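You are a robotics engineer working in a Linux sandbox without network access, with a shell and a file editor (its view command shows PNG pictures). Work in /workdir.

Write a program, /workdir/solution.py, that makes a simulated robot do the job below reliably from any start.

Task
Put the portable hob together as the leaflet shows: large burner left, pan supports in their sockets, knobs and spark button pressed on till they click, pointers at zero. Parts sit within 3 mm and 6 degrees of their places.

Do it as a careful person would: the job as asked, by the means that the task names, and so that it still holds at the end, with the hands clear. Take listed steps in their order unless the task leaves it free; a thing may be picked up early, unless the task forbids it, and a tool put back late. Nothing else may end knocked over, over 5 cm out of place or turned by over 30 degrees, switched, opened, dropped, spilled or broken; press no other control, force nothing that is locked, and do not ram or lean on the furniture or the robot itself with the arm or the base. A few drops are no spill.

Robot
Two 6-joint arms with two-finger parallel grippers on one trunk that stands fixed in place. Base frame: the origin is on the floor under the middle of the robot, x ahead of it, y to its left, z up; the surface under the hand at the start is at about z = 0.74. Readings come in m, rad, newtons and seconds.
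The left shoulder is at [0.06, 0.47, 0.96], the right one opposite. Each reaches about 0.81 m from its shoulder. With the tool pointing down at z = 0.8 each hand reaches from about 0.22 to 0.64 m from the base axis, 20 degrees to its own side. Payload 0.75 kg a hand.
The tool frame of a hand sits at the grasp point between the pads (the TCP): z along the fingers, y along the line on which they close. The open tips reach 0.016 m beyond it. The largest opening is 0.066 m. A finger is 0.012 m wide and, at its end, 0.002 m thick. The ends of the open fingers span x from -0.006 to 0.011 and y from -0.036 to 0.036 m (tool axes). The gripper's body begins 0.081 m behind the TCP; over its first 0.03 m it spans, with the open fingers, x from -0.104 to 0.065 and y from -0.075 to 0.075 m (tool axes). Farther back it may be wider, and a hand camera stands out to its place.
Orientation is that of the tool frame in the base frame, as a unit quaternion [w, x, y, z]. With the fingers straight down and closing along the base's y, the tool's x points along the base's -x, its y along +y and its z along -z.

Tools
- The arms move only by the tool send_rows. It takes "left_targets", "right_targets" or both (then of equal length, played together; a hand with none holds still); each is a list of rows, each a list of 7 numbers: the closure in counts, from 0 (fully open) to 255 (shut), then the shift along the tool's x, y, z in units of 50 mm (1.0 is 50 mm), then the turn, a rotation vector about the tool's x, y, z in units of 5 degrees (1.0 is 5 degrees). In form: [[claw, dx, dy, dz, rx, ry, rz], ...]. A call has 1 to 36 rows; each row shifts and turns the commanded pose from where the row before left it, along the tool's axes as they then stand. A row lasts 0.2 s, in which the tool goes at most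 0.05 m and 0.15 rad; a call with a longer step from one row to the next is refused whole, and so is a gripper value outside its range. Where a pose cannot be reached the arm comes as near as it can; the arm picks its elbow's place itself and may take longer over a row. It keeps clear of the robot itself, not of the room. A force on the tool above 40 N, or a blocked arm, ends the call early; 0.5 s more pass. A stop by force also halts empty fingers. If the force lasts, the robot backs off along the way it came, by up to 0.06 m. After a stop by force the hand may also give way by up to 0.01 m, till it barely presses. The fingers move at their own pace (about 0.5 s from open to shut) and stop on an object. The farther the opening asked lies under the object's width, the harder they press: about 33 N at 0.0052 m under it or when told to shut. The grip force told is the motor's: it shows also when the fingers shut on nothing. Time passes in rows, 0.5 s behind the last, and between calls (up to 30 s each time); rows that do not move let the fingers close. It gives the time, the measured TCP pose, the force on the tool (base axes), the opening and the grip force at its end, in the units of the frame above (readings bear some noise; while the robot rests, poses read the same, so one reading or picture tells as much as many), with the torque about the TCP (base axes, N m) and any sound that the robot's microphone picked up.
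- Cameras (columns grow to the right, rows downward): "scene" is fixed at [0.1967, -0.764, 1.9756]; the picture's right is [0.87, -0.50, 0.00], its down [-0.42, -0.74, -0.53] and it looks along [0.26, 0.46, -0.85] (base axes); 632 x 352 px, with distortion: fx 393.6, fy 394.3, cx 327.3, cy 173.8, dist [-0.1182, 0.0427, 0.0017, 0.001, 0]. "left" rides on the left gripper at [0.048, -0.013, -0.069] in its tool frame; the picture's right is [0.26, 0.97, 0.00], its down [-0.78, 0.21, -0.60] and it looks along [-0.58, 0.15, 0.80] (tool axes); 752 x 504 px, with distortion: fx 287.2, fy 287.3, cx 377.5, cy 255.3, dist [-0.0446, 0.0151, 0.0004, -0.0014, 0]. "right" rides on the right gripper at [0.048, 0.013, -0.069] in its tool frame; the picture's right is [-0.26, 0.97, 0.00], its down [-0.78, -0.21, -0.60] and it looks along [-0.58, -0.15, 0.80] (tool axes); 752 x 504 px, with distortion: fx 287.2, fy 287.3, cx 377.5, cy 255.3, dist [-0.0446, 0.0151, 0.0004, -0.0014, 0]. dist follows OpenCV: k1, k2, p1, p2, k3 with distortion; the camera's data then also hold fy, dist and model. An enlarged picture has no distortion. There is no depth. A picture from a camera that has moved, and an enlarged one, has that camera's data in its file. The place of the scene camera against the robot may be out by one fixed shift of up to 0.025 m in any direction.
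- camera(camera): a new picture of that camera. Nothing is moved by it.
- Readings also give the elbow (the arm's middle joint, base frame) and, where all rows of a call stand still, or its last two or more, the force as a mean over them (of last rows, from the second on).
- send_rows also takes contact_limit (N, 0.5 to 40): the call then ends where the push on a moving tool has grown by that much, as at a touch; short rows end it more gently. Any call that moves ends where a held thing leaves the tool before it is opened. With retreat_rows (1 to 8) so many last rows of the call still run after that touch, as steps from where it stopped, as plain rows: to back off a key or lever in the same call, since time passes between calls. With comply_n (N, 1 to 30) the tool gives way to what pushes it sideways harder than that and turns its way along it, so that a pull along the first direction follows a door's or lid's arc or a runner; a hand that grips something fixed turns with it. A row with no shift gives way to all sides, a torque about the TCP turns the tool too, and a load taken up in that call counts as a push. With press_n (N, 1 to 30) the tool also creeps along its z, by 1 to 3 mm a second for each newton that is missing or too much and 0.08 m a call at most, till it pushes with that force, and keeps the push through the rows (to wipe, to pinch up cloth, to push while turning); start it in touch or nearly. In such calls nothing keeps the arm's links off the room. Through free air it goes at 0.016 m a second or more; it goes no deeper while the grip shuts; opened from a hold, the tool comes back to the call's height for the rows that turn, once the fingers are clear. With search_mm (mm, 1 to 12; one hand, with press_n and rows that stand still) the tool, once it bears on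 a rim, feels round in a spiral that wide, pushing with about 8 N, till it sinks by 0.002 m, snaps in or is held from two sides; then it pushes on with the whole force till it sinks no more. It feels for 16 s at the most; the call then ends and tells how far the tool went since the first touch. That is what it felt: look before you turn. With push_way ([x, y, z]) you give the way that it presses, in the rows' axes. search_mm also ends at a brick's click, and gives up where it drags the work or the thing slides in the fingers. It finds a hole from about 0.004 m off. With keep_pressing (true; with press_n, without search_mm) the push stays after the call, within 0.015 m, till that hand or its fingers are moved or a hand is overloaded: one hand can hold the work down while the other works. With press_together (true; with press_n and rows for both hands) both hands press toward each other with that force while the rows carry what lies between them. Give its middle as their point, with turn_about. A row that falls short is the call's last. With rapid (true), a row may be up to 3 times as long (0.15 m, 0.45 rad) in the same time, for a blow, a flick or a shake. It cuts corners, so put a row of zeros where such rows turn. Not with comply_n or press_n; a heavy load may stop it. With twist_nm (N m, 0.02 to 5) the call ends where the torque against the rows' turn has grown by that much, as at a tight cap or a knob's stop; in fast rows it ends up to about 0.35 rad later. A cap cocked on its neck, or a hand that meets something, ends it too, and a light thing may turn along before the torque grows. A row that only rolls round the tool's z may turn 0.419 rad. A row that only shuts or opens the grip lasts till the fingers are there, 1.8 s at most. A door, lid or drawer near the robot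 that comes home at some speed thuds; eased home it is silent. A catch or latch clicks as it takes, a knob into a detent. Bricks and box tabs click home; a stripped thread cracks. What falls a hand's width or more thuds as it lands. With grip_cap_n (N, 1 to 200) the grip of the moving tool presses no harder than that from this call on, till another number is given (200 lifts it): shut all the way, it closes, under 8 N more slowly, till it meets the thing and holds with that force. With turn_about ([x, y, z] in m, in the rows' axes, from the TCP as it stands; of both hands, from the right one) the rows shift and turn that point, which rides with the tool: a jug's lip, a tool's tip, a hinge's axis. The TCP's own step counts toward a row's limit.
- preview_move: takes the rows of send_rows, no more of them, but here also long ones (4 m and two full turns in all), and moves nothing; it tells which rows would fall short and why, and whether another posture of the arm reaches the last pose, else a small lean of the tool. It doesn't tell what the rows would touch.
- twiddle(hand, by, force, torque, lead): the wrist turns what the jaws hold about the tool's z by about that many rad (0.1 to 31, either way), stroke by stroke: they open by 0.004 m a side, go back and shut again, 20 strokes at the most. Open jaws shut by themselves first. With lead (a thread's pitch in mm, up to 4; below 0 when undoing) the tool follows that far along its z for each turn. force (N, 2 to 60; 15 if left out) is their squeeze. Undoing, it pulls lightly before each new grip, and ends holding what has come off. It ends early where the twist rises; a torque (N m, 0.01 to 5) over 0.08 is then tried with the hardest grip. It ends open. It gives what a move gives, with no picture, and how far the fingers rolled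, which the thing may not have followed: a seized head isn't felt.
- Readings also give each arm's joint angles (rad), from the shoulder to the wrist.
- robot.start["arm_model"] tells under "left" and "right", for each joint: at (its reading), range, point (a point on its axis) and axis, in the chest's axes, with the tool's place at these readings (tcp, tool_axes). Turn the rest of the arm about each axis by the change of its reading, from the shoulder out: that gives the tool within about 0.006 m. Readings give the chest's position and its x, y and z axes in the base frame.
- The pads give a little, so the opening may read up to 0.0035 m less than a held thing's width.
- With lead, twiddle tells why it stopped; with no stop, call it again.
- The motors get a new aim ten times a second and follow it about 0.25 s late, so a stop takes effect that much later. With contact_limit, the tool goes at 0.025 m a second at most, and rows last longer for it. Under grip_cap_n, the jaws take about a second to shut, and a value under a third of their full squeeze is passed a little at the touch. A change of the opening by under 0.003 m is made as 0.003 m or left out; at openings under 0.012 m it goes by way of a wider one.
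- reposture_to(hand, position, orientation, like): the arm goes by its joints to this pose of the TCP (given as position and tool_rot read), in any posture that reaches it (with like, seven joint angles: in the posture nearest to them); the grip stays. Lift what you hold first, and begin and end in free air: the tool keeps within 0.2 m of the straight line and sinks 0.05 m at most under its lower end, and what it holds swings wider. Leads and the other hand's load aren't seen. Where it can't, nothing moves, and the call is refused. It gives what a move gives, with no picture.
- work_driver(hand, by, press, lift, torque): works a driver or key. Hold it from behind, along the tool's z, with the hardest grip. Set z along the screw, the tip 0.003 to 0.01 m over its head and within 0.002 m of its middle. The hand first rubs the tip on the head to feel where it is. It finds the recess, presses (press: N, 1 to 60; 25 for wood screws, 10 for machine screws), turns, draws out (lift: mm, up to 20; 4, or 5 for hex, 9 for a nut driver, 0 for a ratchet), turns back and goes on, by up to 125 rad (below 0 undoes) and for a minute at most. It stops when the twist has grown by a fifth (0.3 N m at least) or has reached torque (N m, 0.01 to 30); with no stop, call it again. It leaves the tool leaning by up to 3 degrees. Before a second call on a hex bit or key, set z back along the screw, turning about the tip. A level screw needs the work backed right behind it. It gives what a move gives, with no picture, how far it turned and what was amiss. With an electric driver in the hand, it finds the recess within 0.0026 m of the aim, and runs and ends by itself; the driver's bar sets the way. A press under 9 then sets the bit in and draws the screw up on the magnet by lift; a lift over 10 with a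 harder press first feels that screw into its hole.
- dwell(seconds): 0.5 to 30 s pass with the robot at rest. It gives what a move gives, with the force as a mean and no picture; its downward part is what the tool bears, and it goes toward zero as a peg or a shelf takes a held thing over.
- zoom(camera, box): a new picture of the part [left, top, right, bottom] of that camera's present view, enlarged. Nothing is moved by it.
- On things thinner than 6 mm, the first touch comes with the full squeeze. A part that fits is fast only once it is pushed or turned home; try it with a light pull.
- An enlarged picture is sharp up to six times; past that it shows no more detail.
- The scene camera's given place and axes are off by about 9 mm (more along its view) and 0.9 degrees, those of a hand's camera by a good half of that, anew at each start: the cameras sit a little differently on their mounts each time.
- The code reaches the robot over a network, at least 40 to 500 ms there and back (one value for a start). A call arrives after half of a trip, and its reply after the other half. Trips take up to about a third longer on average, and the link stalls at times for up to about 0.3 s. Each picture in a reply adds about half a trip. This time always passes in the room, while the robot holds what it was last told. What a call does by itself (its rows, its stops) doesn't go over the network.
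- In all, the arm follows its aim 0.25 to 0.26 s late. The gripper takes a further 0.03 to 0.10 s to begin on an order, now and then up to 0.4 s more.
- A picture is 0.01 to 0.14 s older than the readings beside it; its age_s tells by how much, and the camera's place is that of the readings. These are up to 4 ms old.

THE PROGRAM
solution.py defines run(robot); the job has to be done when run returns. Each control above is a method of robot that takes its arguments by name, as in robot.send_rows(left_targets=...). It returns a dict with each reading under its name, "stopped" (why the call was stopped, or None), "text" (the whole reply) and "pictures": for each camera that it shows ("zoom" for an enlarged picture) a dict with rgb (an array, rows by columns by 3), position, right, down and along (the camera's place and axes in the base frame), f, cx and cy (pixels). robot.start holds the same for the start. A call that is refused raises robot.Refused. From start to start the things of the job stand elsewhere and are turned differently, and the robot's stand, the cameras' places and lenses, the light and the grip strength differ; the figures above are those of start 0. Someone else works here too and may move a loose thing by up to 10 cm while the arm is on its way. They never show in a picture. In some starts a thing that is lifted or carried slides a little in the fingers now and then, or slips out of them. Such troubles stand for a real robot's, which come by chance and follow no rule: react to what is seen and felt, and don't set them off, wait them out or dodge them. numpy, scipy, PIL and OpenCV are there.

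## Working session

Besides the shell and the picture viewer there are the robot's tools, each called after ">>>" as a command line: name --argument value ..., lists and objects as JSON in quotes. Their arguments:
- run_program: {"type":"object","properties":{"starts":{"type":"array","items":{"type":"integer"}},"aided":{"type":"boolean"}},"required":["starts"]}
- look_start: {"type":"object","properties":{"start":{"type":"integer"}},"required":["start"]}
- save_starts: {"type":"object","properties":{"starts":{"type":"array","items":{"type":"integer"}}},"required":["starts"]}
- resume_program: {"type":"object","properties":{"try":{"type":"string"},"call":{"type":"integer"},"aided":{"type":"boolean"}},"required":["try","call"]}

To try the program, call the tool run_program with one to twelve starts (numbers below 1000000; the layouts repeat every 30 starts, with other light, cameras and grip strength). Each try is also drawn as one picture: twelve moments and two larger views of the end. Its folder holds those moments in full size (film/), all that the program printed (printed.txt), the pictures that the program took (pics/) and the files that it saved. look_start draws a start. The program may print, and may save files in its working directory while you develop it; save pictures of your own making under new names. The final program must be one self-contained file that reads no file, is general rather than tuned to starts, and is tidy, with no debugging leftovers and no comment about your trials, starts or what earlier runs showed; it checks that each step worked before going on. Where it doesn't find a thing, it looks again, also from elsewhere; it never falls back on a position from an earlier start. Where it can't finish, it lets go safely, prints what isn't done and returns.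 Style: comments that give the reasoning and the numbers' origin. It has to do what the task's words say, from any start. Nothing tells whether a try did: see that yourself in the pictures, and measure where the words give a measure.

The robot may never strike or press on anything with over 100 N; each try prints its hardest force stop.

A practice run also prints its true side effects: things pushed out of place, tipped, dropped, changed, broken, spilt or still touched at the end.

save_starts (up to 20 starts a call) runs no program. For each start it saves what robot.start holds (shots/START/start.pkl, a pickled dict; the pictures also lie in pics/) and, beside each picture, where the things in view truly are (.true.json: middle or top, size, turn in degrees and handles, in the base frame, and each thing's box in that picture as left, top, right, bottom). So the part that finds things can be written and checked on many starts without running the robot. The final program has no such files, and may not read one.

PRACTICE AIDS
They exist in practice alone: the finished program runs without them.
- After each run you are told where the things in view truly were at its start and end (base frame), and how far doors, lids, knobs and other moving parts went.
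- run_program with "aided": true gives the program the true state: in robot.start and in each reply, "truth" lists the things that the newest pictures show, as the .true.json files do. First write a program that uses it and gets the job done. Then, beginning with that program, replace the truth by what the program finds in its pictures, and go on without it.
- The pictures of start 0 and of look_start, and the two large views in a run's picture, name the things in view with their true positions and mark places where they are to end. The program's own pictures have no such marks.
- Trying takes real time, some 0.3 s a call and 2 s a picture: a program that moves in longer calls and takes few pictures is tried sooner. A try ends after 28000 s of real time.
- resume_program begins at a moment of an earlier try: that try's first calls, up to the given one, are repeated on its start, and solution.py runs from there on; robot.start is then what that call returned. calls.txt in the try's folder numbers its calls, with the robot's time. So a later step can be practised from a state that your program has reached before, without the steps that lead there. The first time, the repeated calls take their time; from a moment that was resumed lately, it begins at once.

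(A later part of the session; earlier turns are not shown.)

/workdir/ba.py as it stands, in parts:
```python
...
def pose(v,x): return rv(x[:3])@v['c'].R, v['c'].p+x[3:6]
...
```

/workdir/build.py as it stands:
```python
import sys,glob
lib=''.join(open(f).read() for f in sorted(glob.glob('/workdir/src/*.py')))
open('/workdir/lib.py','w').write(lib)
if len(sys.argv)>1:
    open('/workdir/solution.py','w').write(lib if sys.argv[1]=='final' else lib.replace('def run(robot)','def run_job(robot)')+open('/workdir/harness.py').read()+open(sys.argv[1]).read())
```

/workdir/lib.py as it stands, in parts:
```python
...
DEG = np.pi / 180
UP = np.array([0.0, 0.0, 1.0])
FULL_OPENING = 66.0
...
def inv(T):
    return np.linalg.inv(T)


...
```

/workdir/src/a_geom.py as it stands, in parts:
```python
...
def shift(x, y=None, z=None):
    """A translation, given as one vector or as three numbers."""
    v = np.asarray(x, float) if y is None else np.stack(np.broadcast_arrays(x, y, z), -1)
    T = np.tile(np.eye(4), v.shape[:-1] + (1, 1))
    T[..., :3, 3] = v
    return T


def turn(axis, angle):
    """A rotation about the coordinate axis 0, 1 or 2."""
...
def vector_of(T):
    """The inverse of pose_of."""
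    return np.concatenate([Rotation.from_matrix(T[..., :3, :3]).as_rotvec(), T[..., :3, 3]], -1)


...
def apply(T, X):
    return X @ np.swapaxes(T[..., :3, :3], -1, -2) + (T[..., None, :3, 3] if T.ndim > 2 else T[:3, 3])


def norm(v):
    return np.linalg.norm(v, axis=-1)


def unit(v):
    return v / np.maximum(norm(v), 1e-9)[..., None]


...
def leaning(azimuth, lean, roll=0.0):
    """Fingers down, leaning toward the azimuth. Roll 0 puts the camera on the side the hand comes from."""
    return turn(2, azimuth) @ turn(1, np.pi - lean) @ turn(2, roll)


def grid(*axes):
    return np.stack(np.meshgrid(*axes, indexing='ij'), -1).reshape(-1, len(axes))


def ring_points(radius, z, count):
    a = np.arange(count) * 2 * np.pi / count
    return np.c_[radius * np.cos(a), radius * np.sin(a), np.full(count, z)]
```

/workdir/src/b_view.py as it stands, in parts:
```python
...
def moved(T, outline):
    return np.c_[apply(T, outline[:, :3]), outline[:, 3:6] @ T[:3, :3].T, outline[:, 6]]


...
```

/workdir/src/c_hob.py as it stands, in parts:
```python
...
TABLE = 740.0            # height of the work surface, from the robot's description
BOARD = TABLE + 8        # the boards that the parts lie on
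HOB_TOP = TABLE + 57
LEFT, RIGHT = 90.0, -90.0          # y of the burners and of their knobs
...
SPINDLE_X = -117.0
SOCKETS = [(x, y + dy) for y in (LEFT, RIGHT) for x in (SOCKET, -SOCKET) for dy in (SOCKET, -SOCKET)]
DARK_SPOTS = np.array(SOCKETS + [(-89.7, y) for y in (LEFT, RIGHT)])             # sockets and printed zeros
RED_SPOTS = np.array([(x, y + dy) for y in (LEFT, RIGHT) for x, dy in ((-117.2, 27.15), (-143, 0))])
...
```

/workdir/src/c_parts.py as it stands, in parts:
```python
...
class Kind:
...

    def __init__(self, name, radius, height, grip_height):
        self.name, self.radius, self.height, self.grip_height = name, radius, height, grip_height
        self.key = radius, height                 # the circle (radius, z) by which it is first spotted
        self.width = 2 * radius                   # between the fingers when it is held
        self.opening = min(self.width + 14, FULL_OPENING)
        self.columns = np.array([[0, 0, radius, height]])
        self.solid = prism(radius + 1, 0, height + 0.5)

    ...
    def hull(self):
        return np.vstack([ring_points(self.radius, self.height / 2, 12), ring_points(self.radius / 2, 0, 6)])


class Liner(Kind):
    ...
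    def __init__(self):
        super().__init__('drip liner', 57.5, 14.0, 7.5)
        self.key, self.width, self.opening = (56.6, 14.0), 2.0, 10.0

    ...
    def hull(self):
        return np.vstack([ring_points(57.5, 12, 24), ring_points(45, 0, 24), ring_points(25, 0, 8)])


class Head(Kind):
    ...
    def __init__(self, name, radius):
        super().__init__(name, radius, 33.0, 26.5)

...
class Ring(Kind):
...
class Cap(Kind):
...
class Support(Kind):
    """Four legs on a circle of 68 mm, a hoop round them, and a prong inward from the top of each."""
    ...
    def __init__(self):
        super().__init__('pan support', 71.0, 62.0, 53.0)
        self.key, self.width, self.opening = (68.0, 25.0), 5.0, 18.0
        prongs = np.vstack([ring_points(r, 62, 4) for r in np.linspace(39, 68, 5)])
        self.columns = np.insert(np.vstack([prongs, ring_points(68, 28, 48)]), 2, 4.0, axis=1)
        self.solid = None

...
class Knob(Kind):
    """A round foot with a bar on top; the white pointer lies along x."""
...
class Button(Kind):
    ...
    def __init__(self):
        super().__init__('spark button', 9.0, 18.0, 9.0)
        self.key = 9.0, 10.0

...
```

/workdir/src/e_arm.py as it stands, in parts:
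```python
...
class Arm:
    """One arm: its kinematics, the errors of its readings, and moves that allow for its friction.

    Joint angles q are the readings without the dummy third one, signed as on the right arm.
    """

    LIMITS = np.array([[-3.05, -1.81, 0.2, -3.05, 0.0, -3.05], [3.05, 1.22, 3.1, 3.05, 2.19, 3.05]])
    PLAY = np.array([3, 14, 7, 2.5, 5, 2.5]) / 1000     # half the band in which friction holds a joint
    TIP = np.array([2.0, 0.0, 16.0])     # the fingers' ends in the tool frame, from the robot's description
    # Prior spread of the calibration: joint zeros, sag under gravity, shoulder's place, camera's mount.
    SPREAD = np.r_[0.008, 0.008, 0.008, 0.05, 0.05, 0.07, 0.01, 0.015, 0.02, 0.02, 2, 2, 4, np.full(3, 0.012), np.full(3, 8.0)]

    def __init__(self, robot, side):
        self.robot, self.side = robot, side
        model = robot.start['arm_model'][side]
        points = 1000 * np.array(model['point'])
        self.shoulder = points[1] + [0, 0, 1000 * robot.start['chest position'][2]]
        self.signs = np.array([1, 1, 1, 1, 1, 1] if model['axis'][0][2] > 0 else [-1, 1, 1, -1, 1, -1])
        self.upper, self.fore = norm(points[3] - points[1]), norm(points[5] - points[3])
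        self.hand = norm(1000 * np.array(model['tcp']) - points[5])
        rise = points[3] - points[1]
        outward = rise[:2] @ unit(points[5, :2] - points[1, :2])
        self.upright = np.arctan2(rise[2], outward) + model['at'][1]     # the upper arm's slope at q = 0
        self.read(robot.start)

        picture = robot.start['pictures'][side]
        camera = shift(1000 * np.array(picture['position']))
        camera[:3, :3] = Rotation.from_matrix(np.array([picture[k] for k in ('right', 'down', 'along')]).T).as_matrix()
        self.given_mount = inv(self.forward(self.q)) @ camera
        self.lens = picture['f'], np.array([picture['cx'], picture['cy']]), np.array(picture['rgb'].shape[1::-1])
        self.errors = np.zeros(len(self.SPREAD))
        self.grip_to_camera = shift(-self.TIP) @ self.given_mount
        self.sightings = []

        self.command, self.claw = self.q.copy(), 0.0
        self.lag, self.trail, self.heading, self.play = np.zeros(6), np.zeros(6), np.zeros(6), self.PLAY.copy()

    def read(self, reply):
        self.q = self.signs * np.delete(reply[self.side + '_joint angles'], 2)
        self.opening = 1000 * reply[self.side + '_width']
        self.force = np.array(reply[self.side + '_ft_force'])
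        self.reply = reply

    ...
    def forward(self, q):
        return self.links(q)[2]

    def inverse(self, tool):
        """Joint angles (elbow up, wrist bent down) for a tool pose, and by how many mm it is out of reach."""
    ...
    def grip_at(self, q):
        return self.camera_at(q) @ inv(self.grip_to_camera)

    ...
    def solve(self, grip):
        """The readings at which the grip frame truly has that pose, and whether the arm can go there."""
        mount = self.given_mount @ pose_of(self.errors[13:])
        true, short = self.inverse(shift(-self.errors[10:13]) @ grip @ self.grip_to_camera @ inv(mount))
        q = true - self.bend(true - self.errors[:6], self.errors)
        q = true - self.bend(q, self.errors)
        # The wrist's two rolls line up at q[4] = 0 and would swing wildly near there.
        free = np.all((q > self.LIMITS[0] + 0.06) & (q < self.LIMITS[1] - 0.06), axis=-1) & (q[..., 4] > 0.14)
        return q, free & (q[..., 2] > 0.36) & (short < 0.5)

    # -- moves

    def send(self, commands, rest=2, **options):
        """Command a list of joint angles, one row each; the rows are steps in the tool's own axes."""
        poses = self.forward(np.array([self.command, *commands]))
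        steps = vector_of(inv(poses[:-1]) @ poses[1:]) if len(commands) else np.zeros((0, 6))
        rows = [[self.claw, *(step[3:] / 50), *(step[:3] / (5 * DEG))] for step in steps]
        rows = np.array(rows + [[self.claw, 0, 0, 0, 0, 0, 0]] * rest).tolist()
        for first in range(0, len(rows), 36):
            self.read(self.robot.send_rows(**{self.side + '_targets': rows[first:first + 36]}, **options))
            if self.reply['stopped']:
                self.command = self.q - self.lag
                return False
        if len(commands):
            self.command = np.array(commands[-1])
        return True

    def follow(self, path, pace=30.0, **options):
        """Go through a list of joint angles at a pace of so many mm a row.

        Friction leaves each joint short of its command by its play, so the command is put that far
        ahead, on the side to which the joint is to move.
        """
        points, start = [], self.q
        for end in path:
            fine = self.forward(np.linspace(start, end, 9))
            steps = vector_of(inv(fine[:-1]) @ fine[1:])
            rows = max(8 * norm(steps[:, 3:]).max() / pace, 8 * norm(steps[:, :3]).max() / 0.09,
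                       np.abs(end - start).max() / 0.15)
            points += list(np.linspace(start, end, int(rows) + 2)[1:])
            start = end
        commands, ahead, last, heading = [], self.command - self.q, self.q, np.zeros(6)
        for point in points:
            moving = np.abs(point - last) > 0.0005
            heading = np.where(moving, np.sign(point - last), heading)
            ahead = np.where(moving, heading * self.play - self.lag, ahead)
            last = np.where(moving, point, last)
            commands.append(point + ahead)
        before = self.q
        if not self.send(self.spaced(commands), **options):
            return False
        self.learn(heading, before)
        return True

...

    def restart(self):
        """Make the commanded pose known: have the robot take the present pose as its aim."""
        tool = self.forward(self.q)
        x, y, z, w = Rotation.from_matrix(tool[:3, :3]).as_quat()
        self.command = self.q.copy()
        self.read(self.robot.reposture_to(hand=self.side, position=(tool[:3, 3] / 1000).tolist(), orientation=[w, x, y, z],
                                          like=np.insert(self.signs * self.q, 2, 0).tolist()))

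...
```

View /workdir/v/m.png

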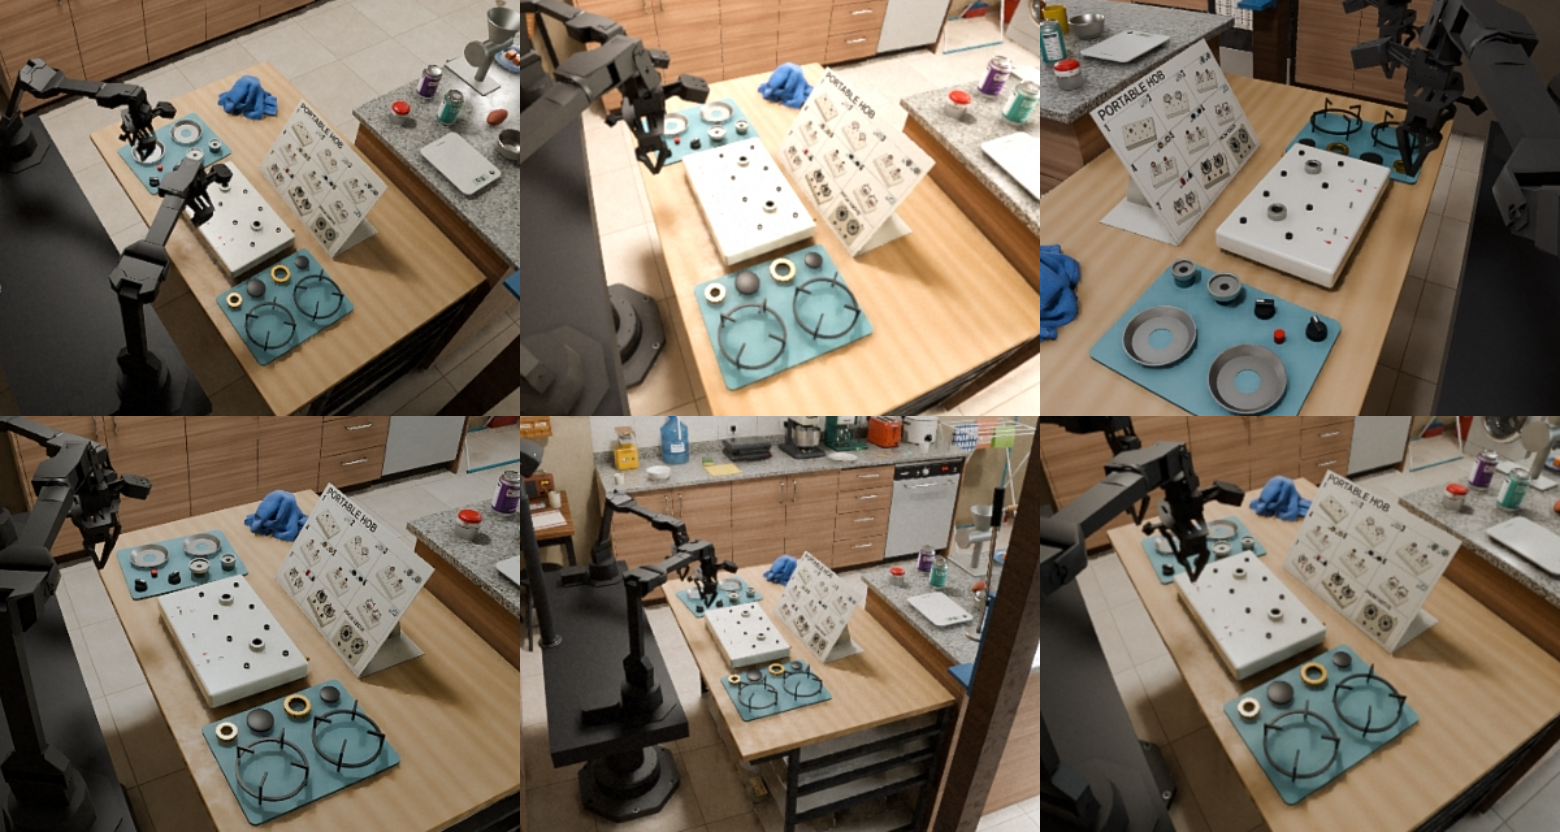

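```bash
cd /workdir && python - <<'E'
import re
s=open('src/e_arm.py').read()
a=s.index('    def follow(self'); b=s.index('    def restart(self')
new='''    def follow(self, path, pace=30.0, gain=1.0):
        """Go through a list of joint angles at a pace of so many mm a row.

        Friction holds a joint anywhere within its play, round a middle that the arm's weight puts off
        the command (the lag). So a joint that is to move is commanded ahead by its play, and one that
        is to rest is commanded to the middle. Where the joints end up corrects the lag, by that gain.
        """
        commands, start = [], self.q
        for end in path:
            fine = self.forward(np.linspace(start, end, 9))
            steps = 8 * np.abs(vector_of(inv(fine[:-1]) @ fine[1:]))
            rows = max(norm(steps[:, 3:]).max() / pace, norm(steps[:, :3]).max() / 0.11, np.abs(end - start).max() / 0.15)
            way = np.sign(end - start) * (np.abs(end - start) > 0.0002)
            commands += list(np.linspace(start, end, int(rows) + 2) + way * self.play - self.lag)
            start = end
        if not self.send(commands):
            return False
        self.lag += gain * np.clip(self.q - start, -0.03, 0.03)
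        return True

    def measure_play(self):
        """Rock all joints by more than their play: what they fall short by is the play."""
        middle, swing, ends = self.command, 2.2 * self.PLAY + 0.006, []
        for way in (1, -1, 1, -1):
            self.send([middle + way * swing], rest=1)
            ends.append(self.q)
        self.play = np.clip(swing - np.mean(np.subtract(ends[::2], ends[1::2]), axis=0) / 2, self.PLAY / 3, 2 * self.PLAY)
        self.lag = np.mean(ends, axis=0) - middle

    def rates(self, q, point):
        """Where a point of the grip frame is, and how it moves with each joint (3 x 6)."""
        places = (self.grip_at(q + 1e-4 * np.eye(7, 6, -1)) @ [*point, 1])[:, :3]
        return places[0], (places[1:] - places[0]).T / 1e-4

    def aim(self, point, place):
        """The joint angles that bring a point of the grip frame to a place, with the wrist as it stands."""
        q = self.q.copy()
        for _ in range(4):
            here, rates = self.rates(q, point)
            q[:3] += np.linalg.solve(rates[:, :3], place - here)
        return q

    def settle(self, point, place, above=0.0, within=0.6):
        """Line a point up so that the shoulder alone lowers it to the place. Returns the miss in mm.

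        Each joint that moves adds an error of its own, so only those that have to are moved.
        """
        for attempt in range(8):
            goal = self.aim(point, place)
            here, rates = self.rates(self.q, point)
            drift = rates[:2] - np.outer(rates[:2, 1] / rates[2, 1], rates[2])      # at a steady height
            misses = norm(drift.T) * np.abs(goal - self.q)
            rise = place[2] + above - here[2]
            if attempt == 7 or (norm(misses) < within and abs(rise) < 0.8 + above / 4):
                return norm(misses)
            step = (goal - self.q) * (misses > within / 2)
            rise -= rates[2] @ step
            step[1] = rise / rates[2, 1] * (abs(rise) > 0.5 + above / 6)
            self.follow([self.q + step], gain=0.6)

    def lower(self, point, place, depth):
        """After settle: down to the place by the shoulder alone, and straight on from there."""
        entry = self.q.copy()
        entry[1] = self.aim(point, place)[1]
        return self.follow([entry, self.aim(point, place - depth * UP)], pace=4.0, gain=0.0)

    def push(self, point, force):
        """Bear down with so many N: each soft joint is commanded beyond its place by its share of the load."""
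        turns = self.rates(self.q, point)[1].T @ (-force * UP) / 1000 / self.STIFFNESS
        beyond = turns + self.play * np.clip(turns / 0.01, -1, 1)
        return self.send(list(np.linspace(self.command, self.q + beyond - self.lag, 4)[1:]), rest=3)

'''
s=s[:a]+new+s[b:]
s=s.replace('''        poses = self.forward(np.array([self.command, *commands]))
        steps = vector_of(inv(poses[:-1]) @ poses[1:]) if len(commands) else np.zeros((0, 6))
        rows = [[self.claw, *(step[3:] / 50), *(step[:3] / (5 * DEG))] for step in steps]
        rows = np.array(rows + [[self.claw, 0, 0, 0, 0, 0, 0]] * rest).tolist()
        for first in range(0, len(rows), 36):
            self.read(self.robot.send_rows(**{self.side + '_targets': rows[first:first + 36]}, **options))
            if self.reply['stopped']:
                self.command = self.q - self.lag
                return False
        if len(commands):
            self.command = np.array(commands[-1])
        return True
''','''        rows = []
        for command in commands:
            whole = vector_of(inv(self.forward(self.command)) @ self.forward(command))
            count = int(max(norm(whole[3:]) / 45, norm(whole[:3]) / 0.135)) + 1        # within a row's limits
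            poses = self.forward(np.linspace(self.command, command, count + 1))
            rows += [[self.claw, *step[3:] / 50, *step[:3] / (5 * DEG)] for step in vector_of(inv(poses[:-1]) @ poses[1:])]
            self.command = command
        rows = np.array(rows + [[self.claw, 0, 0, 0, 0, 0, 0]] * rest).tolist()
        for first in range(0, len(rows), 36):
            self.read(self.robot.send_rows(**{self.side + '_targets': rows[first:first + 36]}))
            if self.reply['stopped']:
                self.restart()
                return False
        return True
''').replace("def send(self, commands, rest=2, **options):","def send(self, commands, rest=2):")
s=s.replace("        self.lag, self.trail, self.heading, self.play = np.zeros(6), np.zeros(6), np.zeros(6), self.PLAY.copy()","        self.lag, self.play = np.zeros(6), self.PLAY.copy()")
s=s.replace("    TIP =","    STIFFNESS = np.array([300, 290, 300, 90, 90, 90])   # N m per rad, from pressing on a firm top\n    TIP =")
s=s.replace("0.02, 0.02, 2, 2, 4,","0.02, 0.02, 4, 4, 4,")
open('src/e_arm.py','w').write(s)
E
cat > src/f_room.py <<'E'


# ---------------------------------------------------------------- the room, and ways through it

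def hand_points(opening):
    """Points on the hand's underside, in the grip frame: fingers, their rail, the camera, the block opposite."""
    back = np.array([0, 3, 6, 10, 15, 21, 28, 36, 45, 55, 66, 78.0])[:, None]
    edges = [((4.95, 0), (0.37, 0.1)), ((-4.95, 0), (-0.36, 0.1)), ((4.95, 2.1), (0.21, 0.44)), ((-4.95, 2.1), (-0.21, 0.44))]
    finger = np.vstack([[x, y + opening / 2, 0] + back * [dx, dy, -1] for (x, y), (dx, dy) in edges])
    rail = grid([-30, 26], np.linspace(-75, 75, 11), [-95])
    camera = grid([38, 63], [-25, 0, 25], [-82, -105])
    block = grid([-67, -87, -106], [-22, 0, 22], [-106, -130])
    wrist = np.vstack([ring_points(40, z, 8) for z in (-170, -220)])
    return np.vstack([finger, finger * [1, -1, 1], rail, camera, block, wrist])


class Part:
    """One piece of the kit: its seat in the hob's frame, and its pose when it was last seen."""

    def __init__(self, name, kind, x, y, z):
        self.name, self.kind, self.seat = name, kind, shift(x, y, z)
        self.pose, self.fitted = None, False


def kit():
    """The parts in the leaflet's order. Of each pair, the one that may have to change hands comes first."""
    liner, support, knob = Liner(), Support(), Knob()
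    return [Part('right drip liner', liner, 0, RIGHT, 0), Part('left drip liner', liner, 0, LEFT, 0),
            Part('small burner head', Head(22), 0, RIGHT, 0), Part('large burner head', Head(29), 0, LEFT, 0),
            Part('large flame ring', Ring(29, 19), 0, LEFT, 28), Part('small flame ring', Ring(22, 12), 0, RIGHT, 28),
            Part('large burner cap', Cap(29), 0, LEFT, 39), Part('small burner cap', Cap(22), 0, RIGHT, 39),
            Part('left pan support', support, 0, LEFT, 0), Part('right pan support', support, 0, RIGHT, 0),
            Part('right knob', knob, SPINDLE_X, RIGHT, 0), Part('spark button', Button(), SPINDLE_X, 0, 0),
            Part('left knob', knob, SPINDLE_X, LEFT, 0)]


class Room:
    """What is known to stand on the table."""

    FAR = 40.0      # clearances are not told apart beyond this

    def __init__(self):
        self.hob = None
        self.parts = kit()

    def others(self, part):
        return [other for other in self.parts if other is not part and other.pose is not None]

    def clearance(self, X, part=None):
        """How far each point is from everything but that part."""
        if self.hob is None:
            return np.minimum(X[..., 2] - HOB_TOP - 70, self.FAR)
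        on_hob = apply(inv(self.hob), X)
        body = np.max(np.abs(on_hob - HOB_MIDDLE) - HOB_HALF, axis=-1)
        leaflet = 0.9 * (LEAFLET_X + 0.45 * (X[..., 2] - TABLE) - on_hob[..., 0])      # it leans back
        floor = BOARD if part is None or part.pose is None else np.clip(part.pose[2, 3], TABLE, BOARD)
        gap = np.minimum.reduce([body, leaflet, X[..., 2] - floor]).clip(max=self.FAR)
        groups = [(other.pose, other.kind.columns) for other in self.others(part)] + [(self.hob, HOB_COLUMNS)]
        for T, columns in groups:
            tops, radii = apply(T, columns[:, [0, 1, 3]]), columns[:, 2]
            near = (X[..., 2] < tops[:, 2].max() + gap) & (norm(X[..., :2] - T[:2, 3]) < (norm(columns[:, :2]) + radii).max() + gap)
            aside = np.abs((X[near][:, :2] @ [1, 1j])[:, None] - tops[:, :2] @ [1, 1j]) - radii
            gap[near] = np.minimum(gap[near], np.maximum(aside, X[near][:, 2:] - tops[:, 2]).min(axis=1))
        return gap

    def costs(self, arm, grips, part):
        """The joint angles for grip poses at a part, and how awkward each is (infinite: not possible)."""
        q, ok = arm.solve(grips)
        points = hand_points(part.kind.opening)
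        margin = 1.5 + 0.05 * norm(points)            # the hand's turn is less certain than its place
        room = np.min(self.clearance(apply(grips[ok], points), part) / margin, axis=-1)
        cost = np.full(ok.shape, np.inf)
        strain = 0.15 / q[ok, 4] + 0.15 / (q[ok, 2] - 0.25) + 0.1 * q[ok, 3] ** 2
        cost[ok] = np.where(room >= 1, 3 / room + strain, np.inf)
        return q, cost

    def plan(self, arm, part, source, goal):
        """The best way for an arm to move a part: its cost, and the grip poses in the part's and the goal's frame."""
        kind = part.kind
        holds, effort = kind.grips()
        steps = kind.symmetry or 72
        turns = turn(2, np.arange(steps) * 2 * np.pi / steps)
        holds = turns @ holds[:, None]
        (q_from, cost_from), (q_to, cost_to) = (self.costs(arm, T @ holds, part) for T in (source, goal))
        total = effort[:, None, None] + cost_from[:, :, None] + cost_to[:, None]
        total += 0.1 * np.abs(q_from[:, :, None] - q_to[:, None]).max(axis=-1)
        grip, i, j = np.unravel_index(np.argmin(total), total.shape)
        return total[grip, i, j], holds[grip, i], holds[grip, j]

    def path(self, arm, goal, load=None):
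        """Joint angles up, across and down to the goal, no higher than clears the hand and its load."""
        points = hand_points(arm.opening)
        if load is not None:
            points = np.vstack([points, apply(arm.held, load.kind.hull())])
        ends = np.array([arm.q, goal])
        lowest = apply(arm.grip_at(ends), points)[..., 2].min(axis=1)
        at_ends = self.clearance(apply(arm.grip_at(ends), points), load).min(axis=1)
        wanted = 22.0 if np.abs(goal - arm.q).max() > 0.2 else min(at_ends.min() - 2, 22.0)
        for level in np.arange(lowest.min(), HOB_TOP + 200, 10.0):
            raised = np.array([arm.raised(q, max(level - z, 0)) for q, z in zip(ends, lowest)])
            if self.clearance(apply(arm.grip_at(np.linspace(*raised, 30)), points), load).min() >= wanted:
                break
        return [q for q, z in zip(raised, lowest) if level > z] + [goal]

    def vantages(self, arm, target, distances, margin=30.0):
        """Joint angles from which the camera sees the target past the fingers, and how steeply it looks down."""
        azimuth, lean, roll, distance = grid(np.arange(-7, 8) * 0.25, np.arange(1, 8) * 0.12,
                                             np.arange(8) * np.pi / 4, distances).T
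        grips = leaning(azimuth, lean, roll)
        cameras = grips @ arm.grip_to_camera
        rays = cameras[:, :3, :3] @ unit(np.array([0, -0.42, 1]))
        grips[:, :3, 3] = target - rays * distance[:, None] - cameras[:, :3, 3]
        q, ok = arm.solve(grips)
        ok &= (rays[:, 2] < -0.7) & (np.abs(q[:, 3]) < 2) & (q[:, 4] > 0.3) & (q[:, 2] > 0.45)
        ok[ok] = self.clearance(apply(grips[ok], hand_points(FULL_OPENING))).min(axis=1) >= margin
        return q[ok], -rays[ok, 2]
E
python - <<'E'
s=open('/workdir/src/c_hob.py').read()
s=s.replace("DARK_SPOTS =","""HOB_MIDDLE, HOB_HALF = np.array([-23, 0, -30]), np.array([129, 185, 30])           # its body
HOB_COLUMNS = np.array([(0, y, 19, 16) for y in (LEFT, RIGHT)] + [(x, y, 7, 6.5) for x, y in SOCKETS]
                       + [(SPINDLE_X, y, 3, 16) for y in (LEFT, 0, RIGHT)])         # x, y, radius, height
LEAFLET_X = 135.0                  # the foot of the leaflet is at least this far back
DARK_SPOTS =""",1)
open('/workdir/src/c_hob.py','w').write(s)
s=open('/workdir/src/c_parts.py').read()
s=s.replace("def __init__(self, name, radius, height, grip_height):\n        self.name, self.radius, self.height, self.grip_height = name, radius, height, grip_height","def __init__(self, radius, height, grip_height):\n        self.radius, self.height, self.grip_height = radius, height, grip_height")
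for n in ("'drip liner', ","'pan support', ","'knob', ","'spark button', "): s=s.replace("super().__init__("+n,"super().__init__(")
s=s.replace("(self, name, radius","(self, radius").replace("super().__init__(name, ","super().__init__(")
open('/workdir/src/c_parts.py','w').write(s)
s=open('/workdir/src/e_arm.py').read()
s=s.replace("    # -- moves\n",'''    def raised(self, q, height):
        """The joint angles with the tool that much higher, and drawn in if the arm is too short for that."""
        q = self.inverse(shift(0, 0, height) @ self.forward(q))[0] if height > 0 else q
        return np.clip(q, *self.LIMITS)

    # -- moves
''')
s=s.replace("        self.command, self.claw =","        self.held = None       # the pose in the grip frame of what it holds\n        self.command, self.claw =")
open('/workdir/src/e_arm.py','w').write(s)
E
python build.py && cat > t.py <<'E'
from off import *
import time
class FR: pass
def truth(s):
    T={}
    for c in('scene','left','right'):
        for t in json.load(open(f'shots/{s}/pics/000_{c}.true.json'))['things']: T[(t['name'],tuple(t['centre']))]=t
    return list(T.values())
def setup(s):
    r=FR(); r.start=pickle.load(open(f'shots/{s}/start.pkl','rb')); arms=[Arm(r,'left'),Arm(r,'right')]; room=Room(); tr=truth(s)
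    h=[t for t in tr if t['name']=='portable hob'][0]
    room.hob=shift(h['centre'][0]*1e3,h['centre'][1]*1e3,HOB_TOP)@turn(2,(h['yaw']+90)*DEG)@shift(23,0,0)
    for p in room.parts:
        key={'knob':'hob knob'}.get(p.name.split(' ',1)[1],p.name.split(' ',1)[1] if p.name.split()[0] in('left','right') else p.name)
        t=[t for t in tr if t['name']==key][0]; tr.remove(t)
        p.pose=shift(t['centre'][0]*1e3,t['centre'][1]*1e3,t['foot_top_z'][0]*1e3)@turn(2,(t['yaw']+90+45*(key=='pan support'))*DEG)
    return arms,room
if __name__=='__main__':
  for s in (0,):
    arms,room=setup(s)
    for p in room.parts:
        goal=room.hob@p.seat;t=time.time();out=[]
        def show(a,src,dst):
            c,h1,h2=room.plan(a,p,src,dst)
            if not np.isfinite(c): return f'{a.side} -'
            G1,G2=src@h1,dst@h2
            f=lambda G:'az%4.0f lean%3.0f %s'%(np.arctan2(G[1,2],G[0,2])/DEG,np.arccos(-G[2,2])/DEG,'top' if G[2,0]>0 else 'bot')
            return f'{a.side} {c:.1f} {f(G1)} -> {f(G2)}'
        print(p.name,[show(a,p.pose,goal) for a in arms],round(time.time()-t,2))
        st=room.hob@(shift(0,LEFT,0) if p.kind.__class__ in(Liner,Head) else shift(-110,45,0))
        if p.name in('right drip liner','small burner head','right knob','spark button'): print('    via',show(arms[0],p.pose,st),'|',show(arms[1],st,goal))
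        p.pose=goal@turn(2,np.pi/4*isinstance(p.kind,Support))
E
python t.py
```

```text
right drip liner ['left -', 'right -'] 0.09
    via left 5.3 az-119 lean 43 bot -> az -77 lean 43 bot | right 5.3 az   3 lean 43 bot -> az -27 lean 43 bot
left drip liner ['left 5.3 az -84 lean 43 bot -> az -77 lean 43 bot', 'right -'] 0.06
small burner head ['left -', 'right -'] 0.44
    via left 3.2 az  -9 lean 34 top -> az -37 lean 34 top | right 3.0 az  48 lean 28 top -> az  58 lean 28 top
large burner head ['left 3.2 az -84 lean 34 top -> az -52 lean 34 top', 'right -'] 0.3
large flame ring ['left -', 'right 4.9 az  75 lean 28 top -> az  48 lean 28 top'] 0.5
small flame ring ['left -', 'right 3.3 az -80 lean 22 top -> az -27 lean 22 top'] 0.76
large burner cap ['left -', 'right 5.3 az 110 lean 28 top -> az  48 lean 28 top'] 0.68
small burner cap ['left -', 'right 3.5 az  -5 lean 13 top -> az  18 lean 13 top'] 0.52
left pan support ['left -', 'right 3.0 az-135 lean 30 top -> az   3 lean 30 top'] 0.04
right pan support ['left -', 'right 2.6 az -45 lean 15 top -> az   3 lean 15 top'] 0.04
right knob ['left -', 'right -'] 0.04
    via left - | right 2.6 az   3 lean  0 top -> az   3 lean  0 top
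spark button ['left 4.0 az-129 lean 35 top -> az -62 lean 35 top', 'right -'] 0.61
    via left 3.5 az  51 lean 25 top -> az -42 lean 25 top | right 2.6 az  33 lean  0 top -> az  28 lean  0 top
left knob ['left 3.9 az -39 lean 20 bot -> az   3 lean 20 bot', 'right -'] 0.03
```

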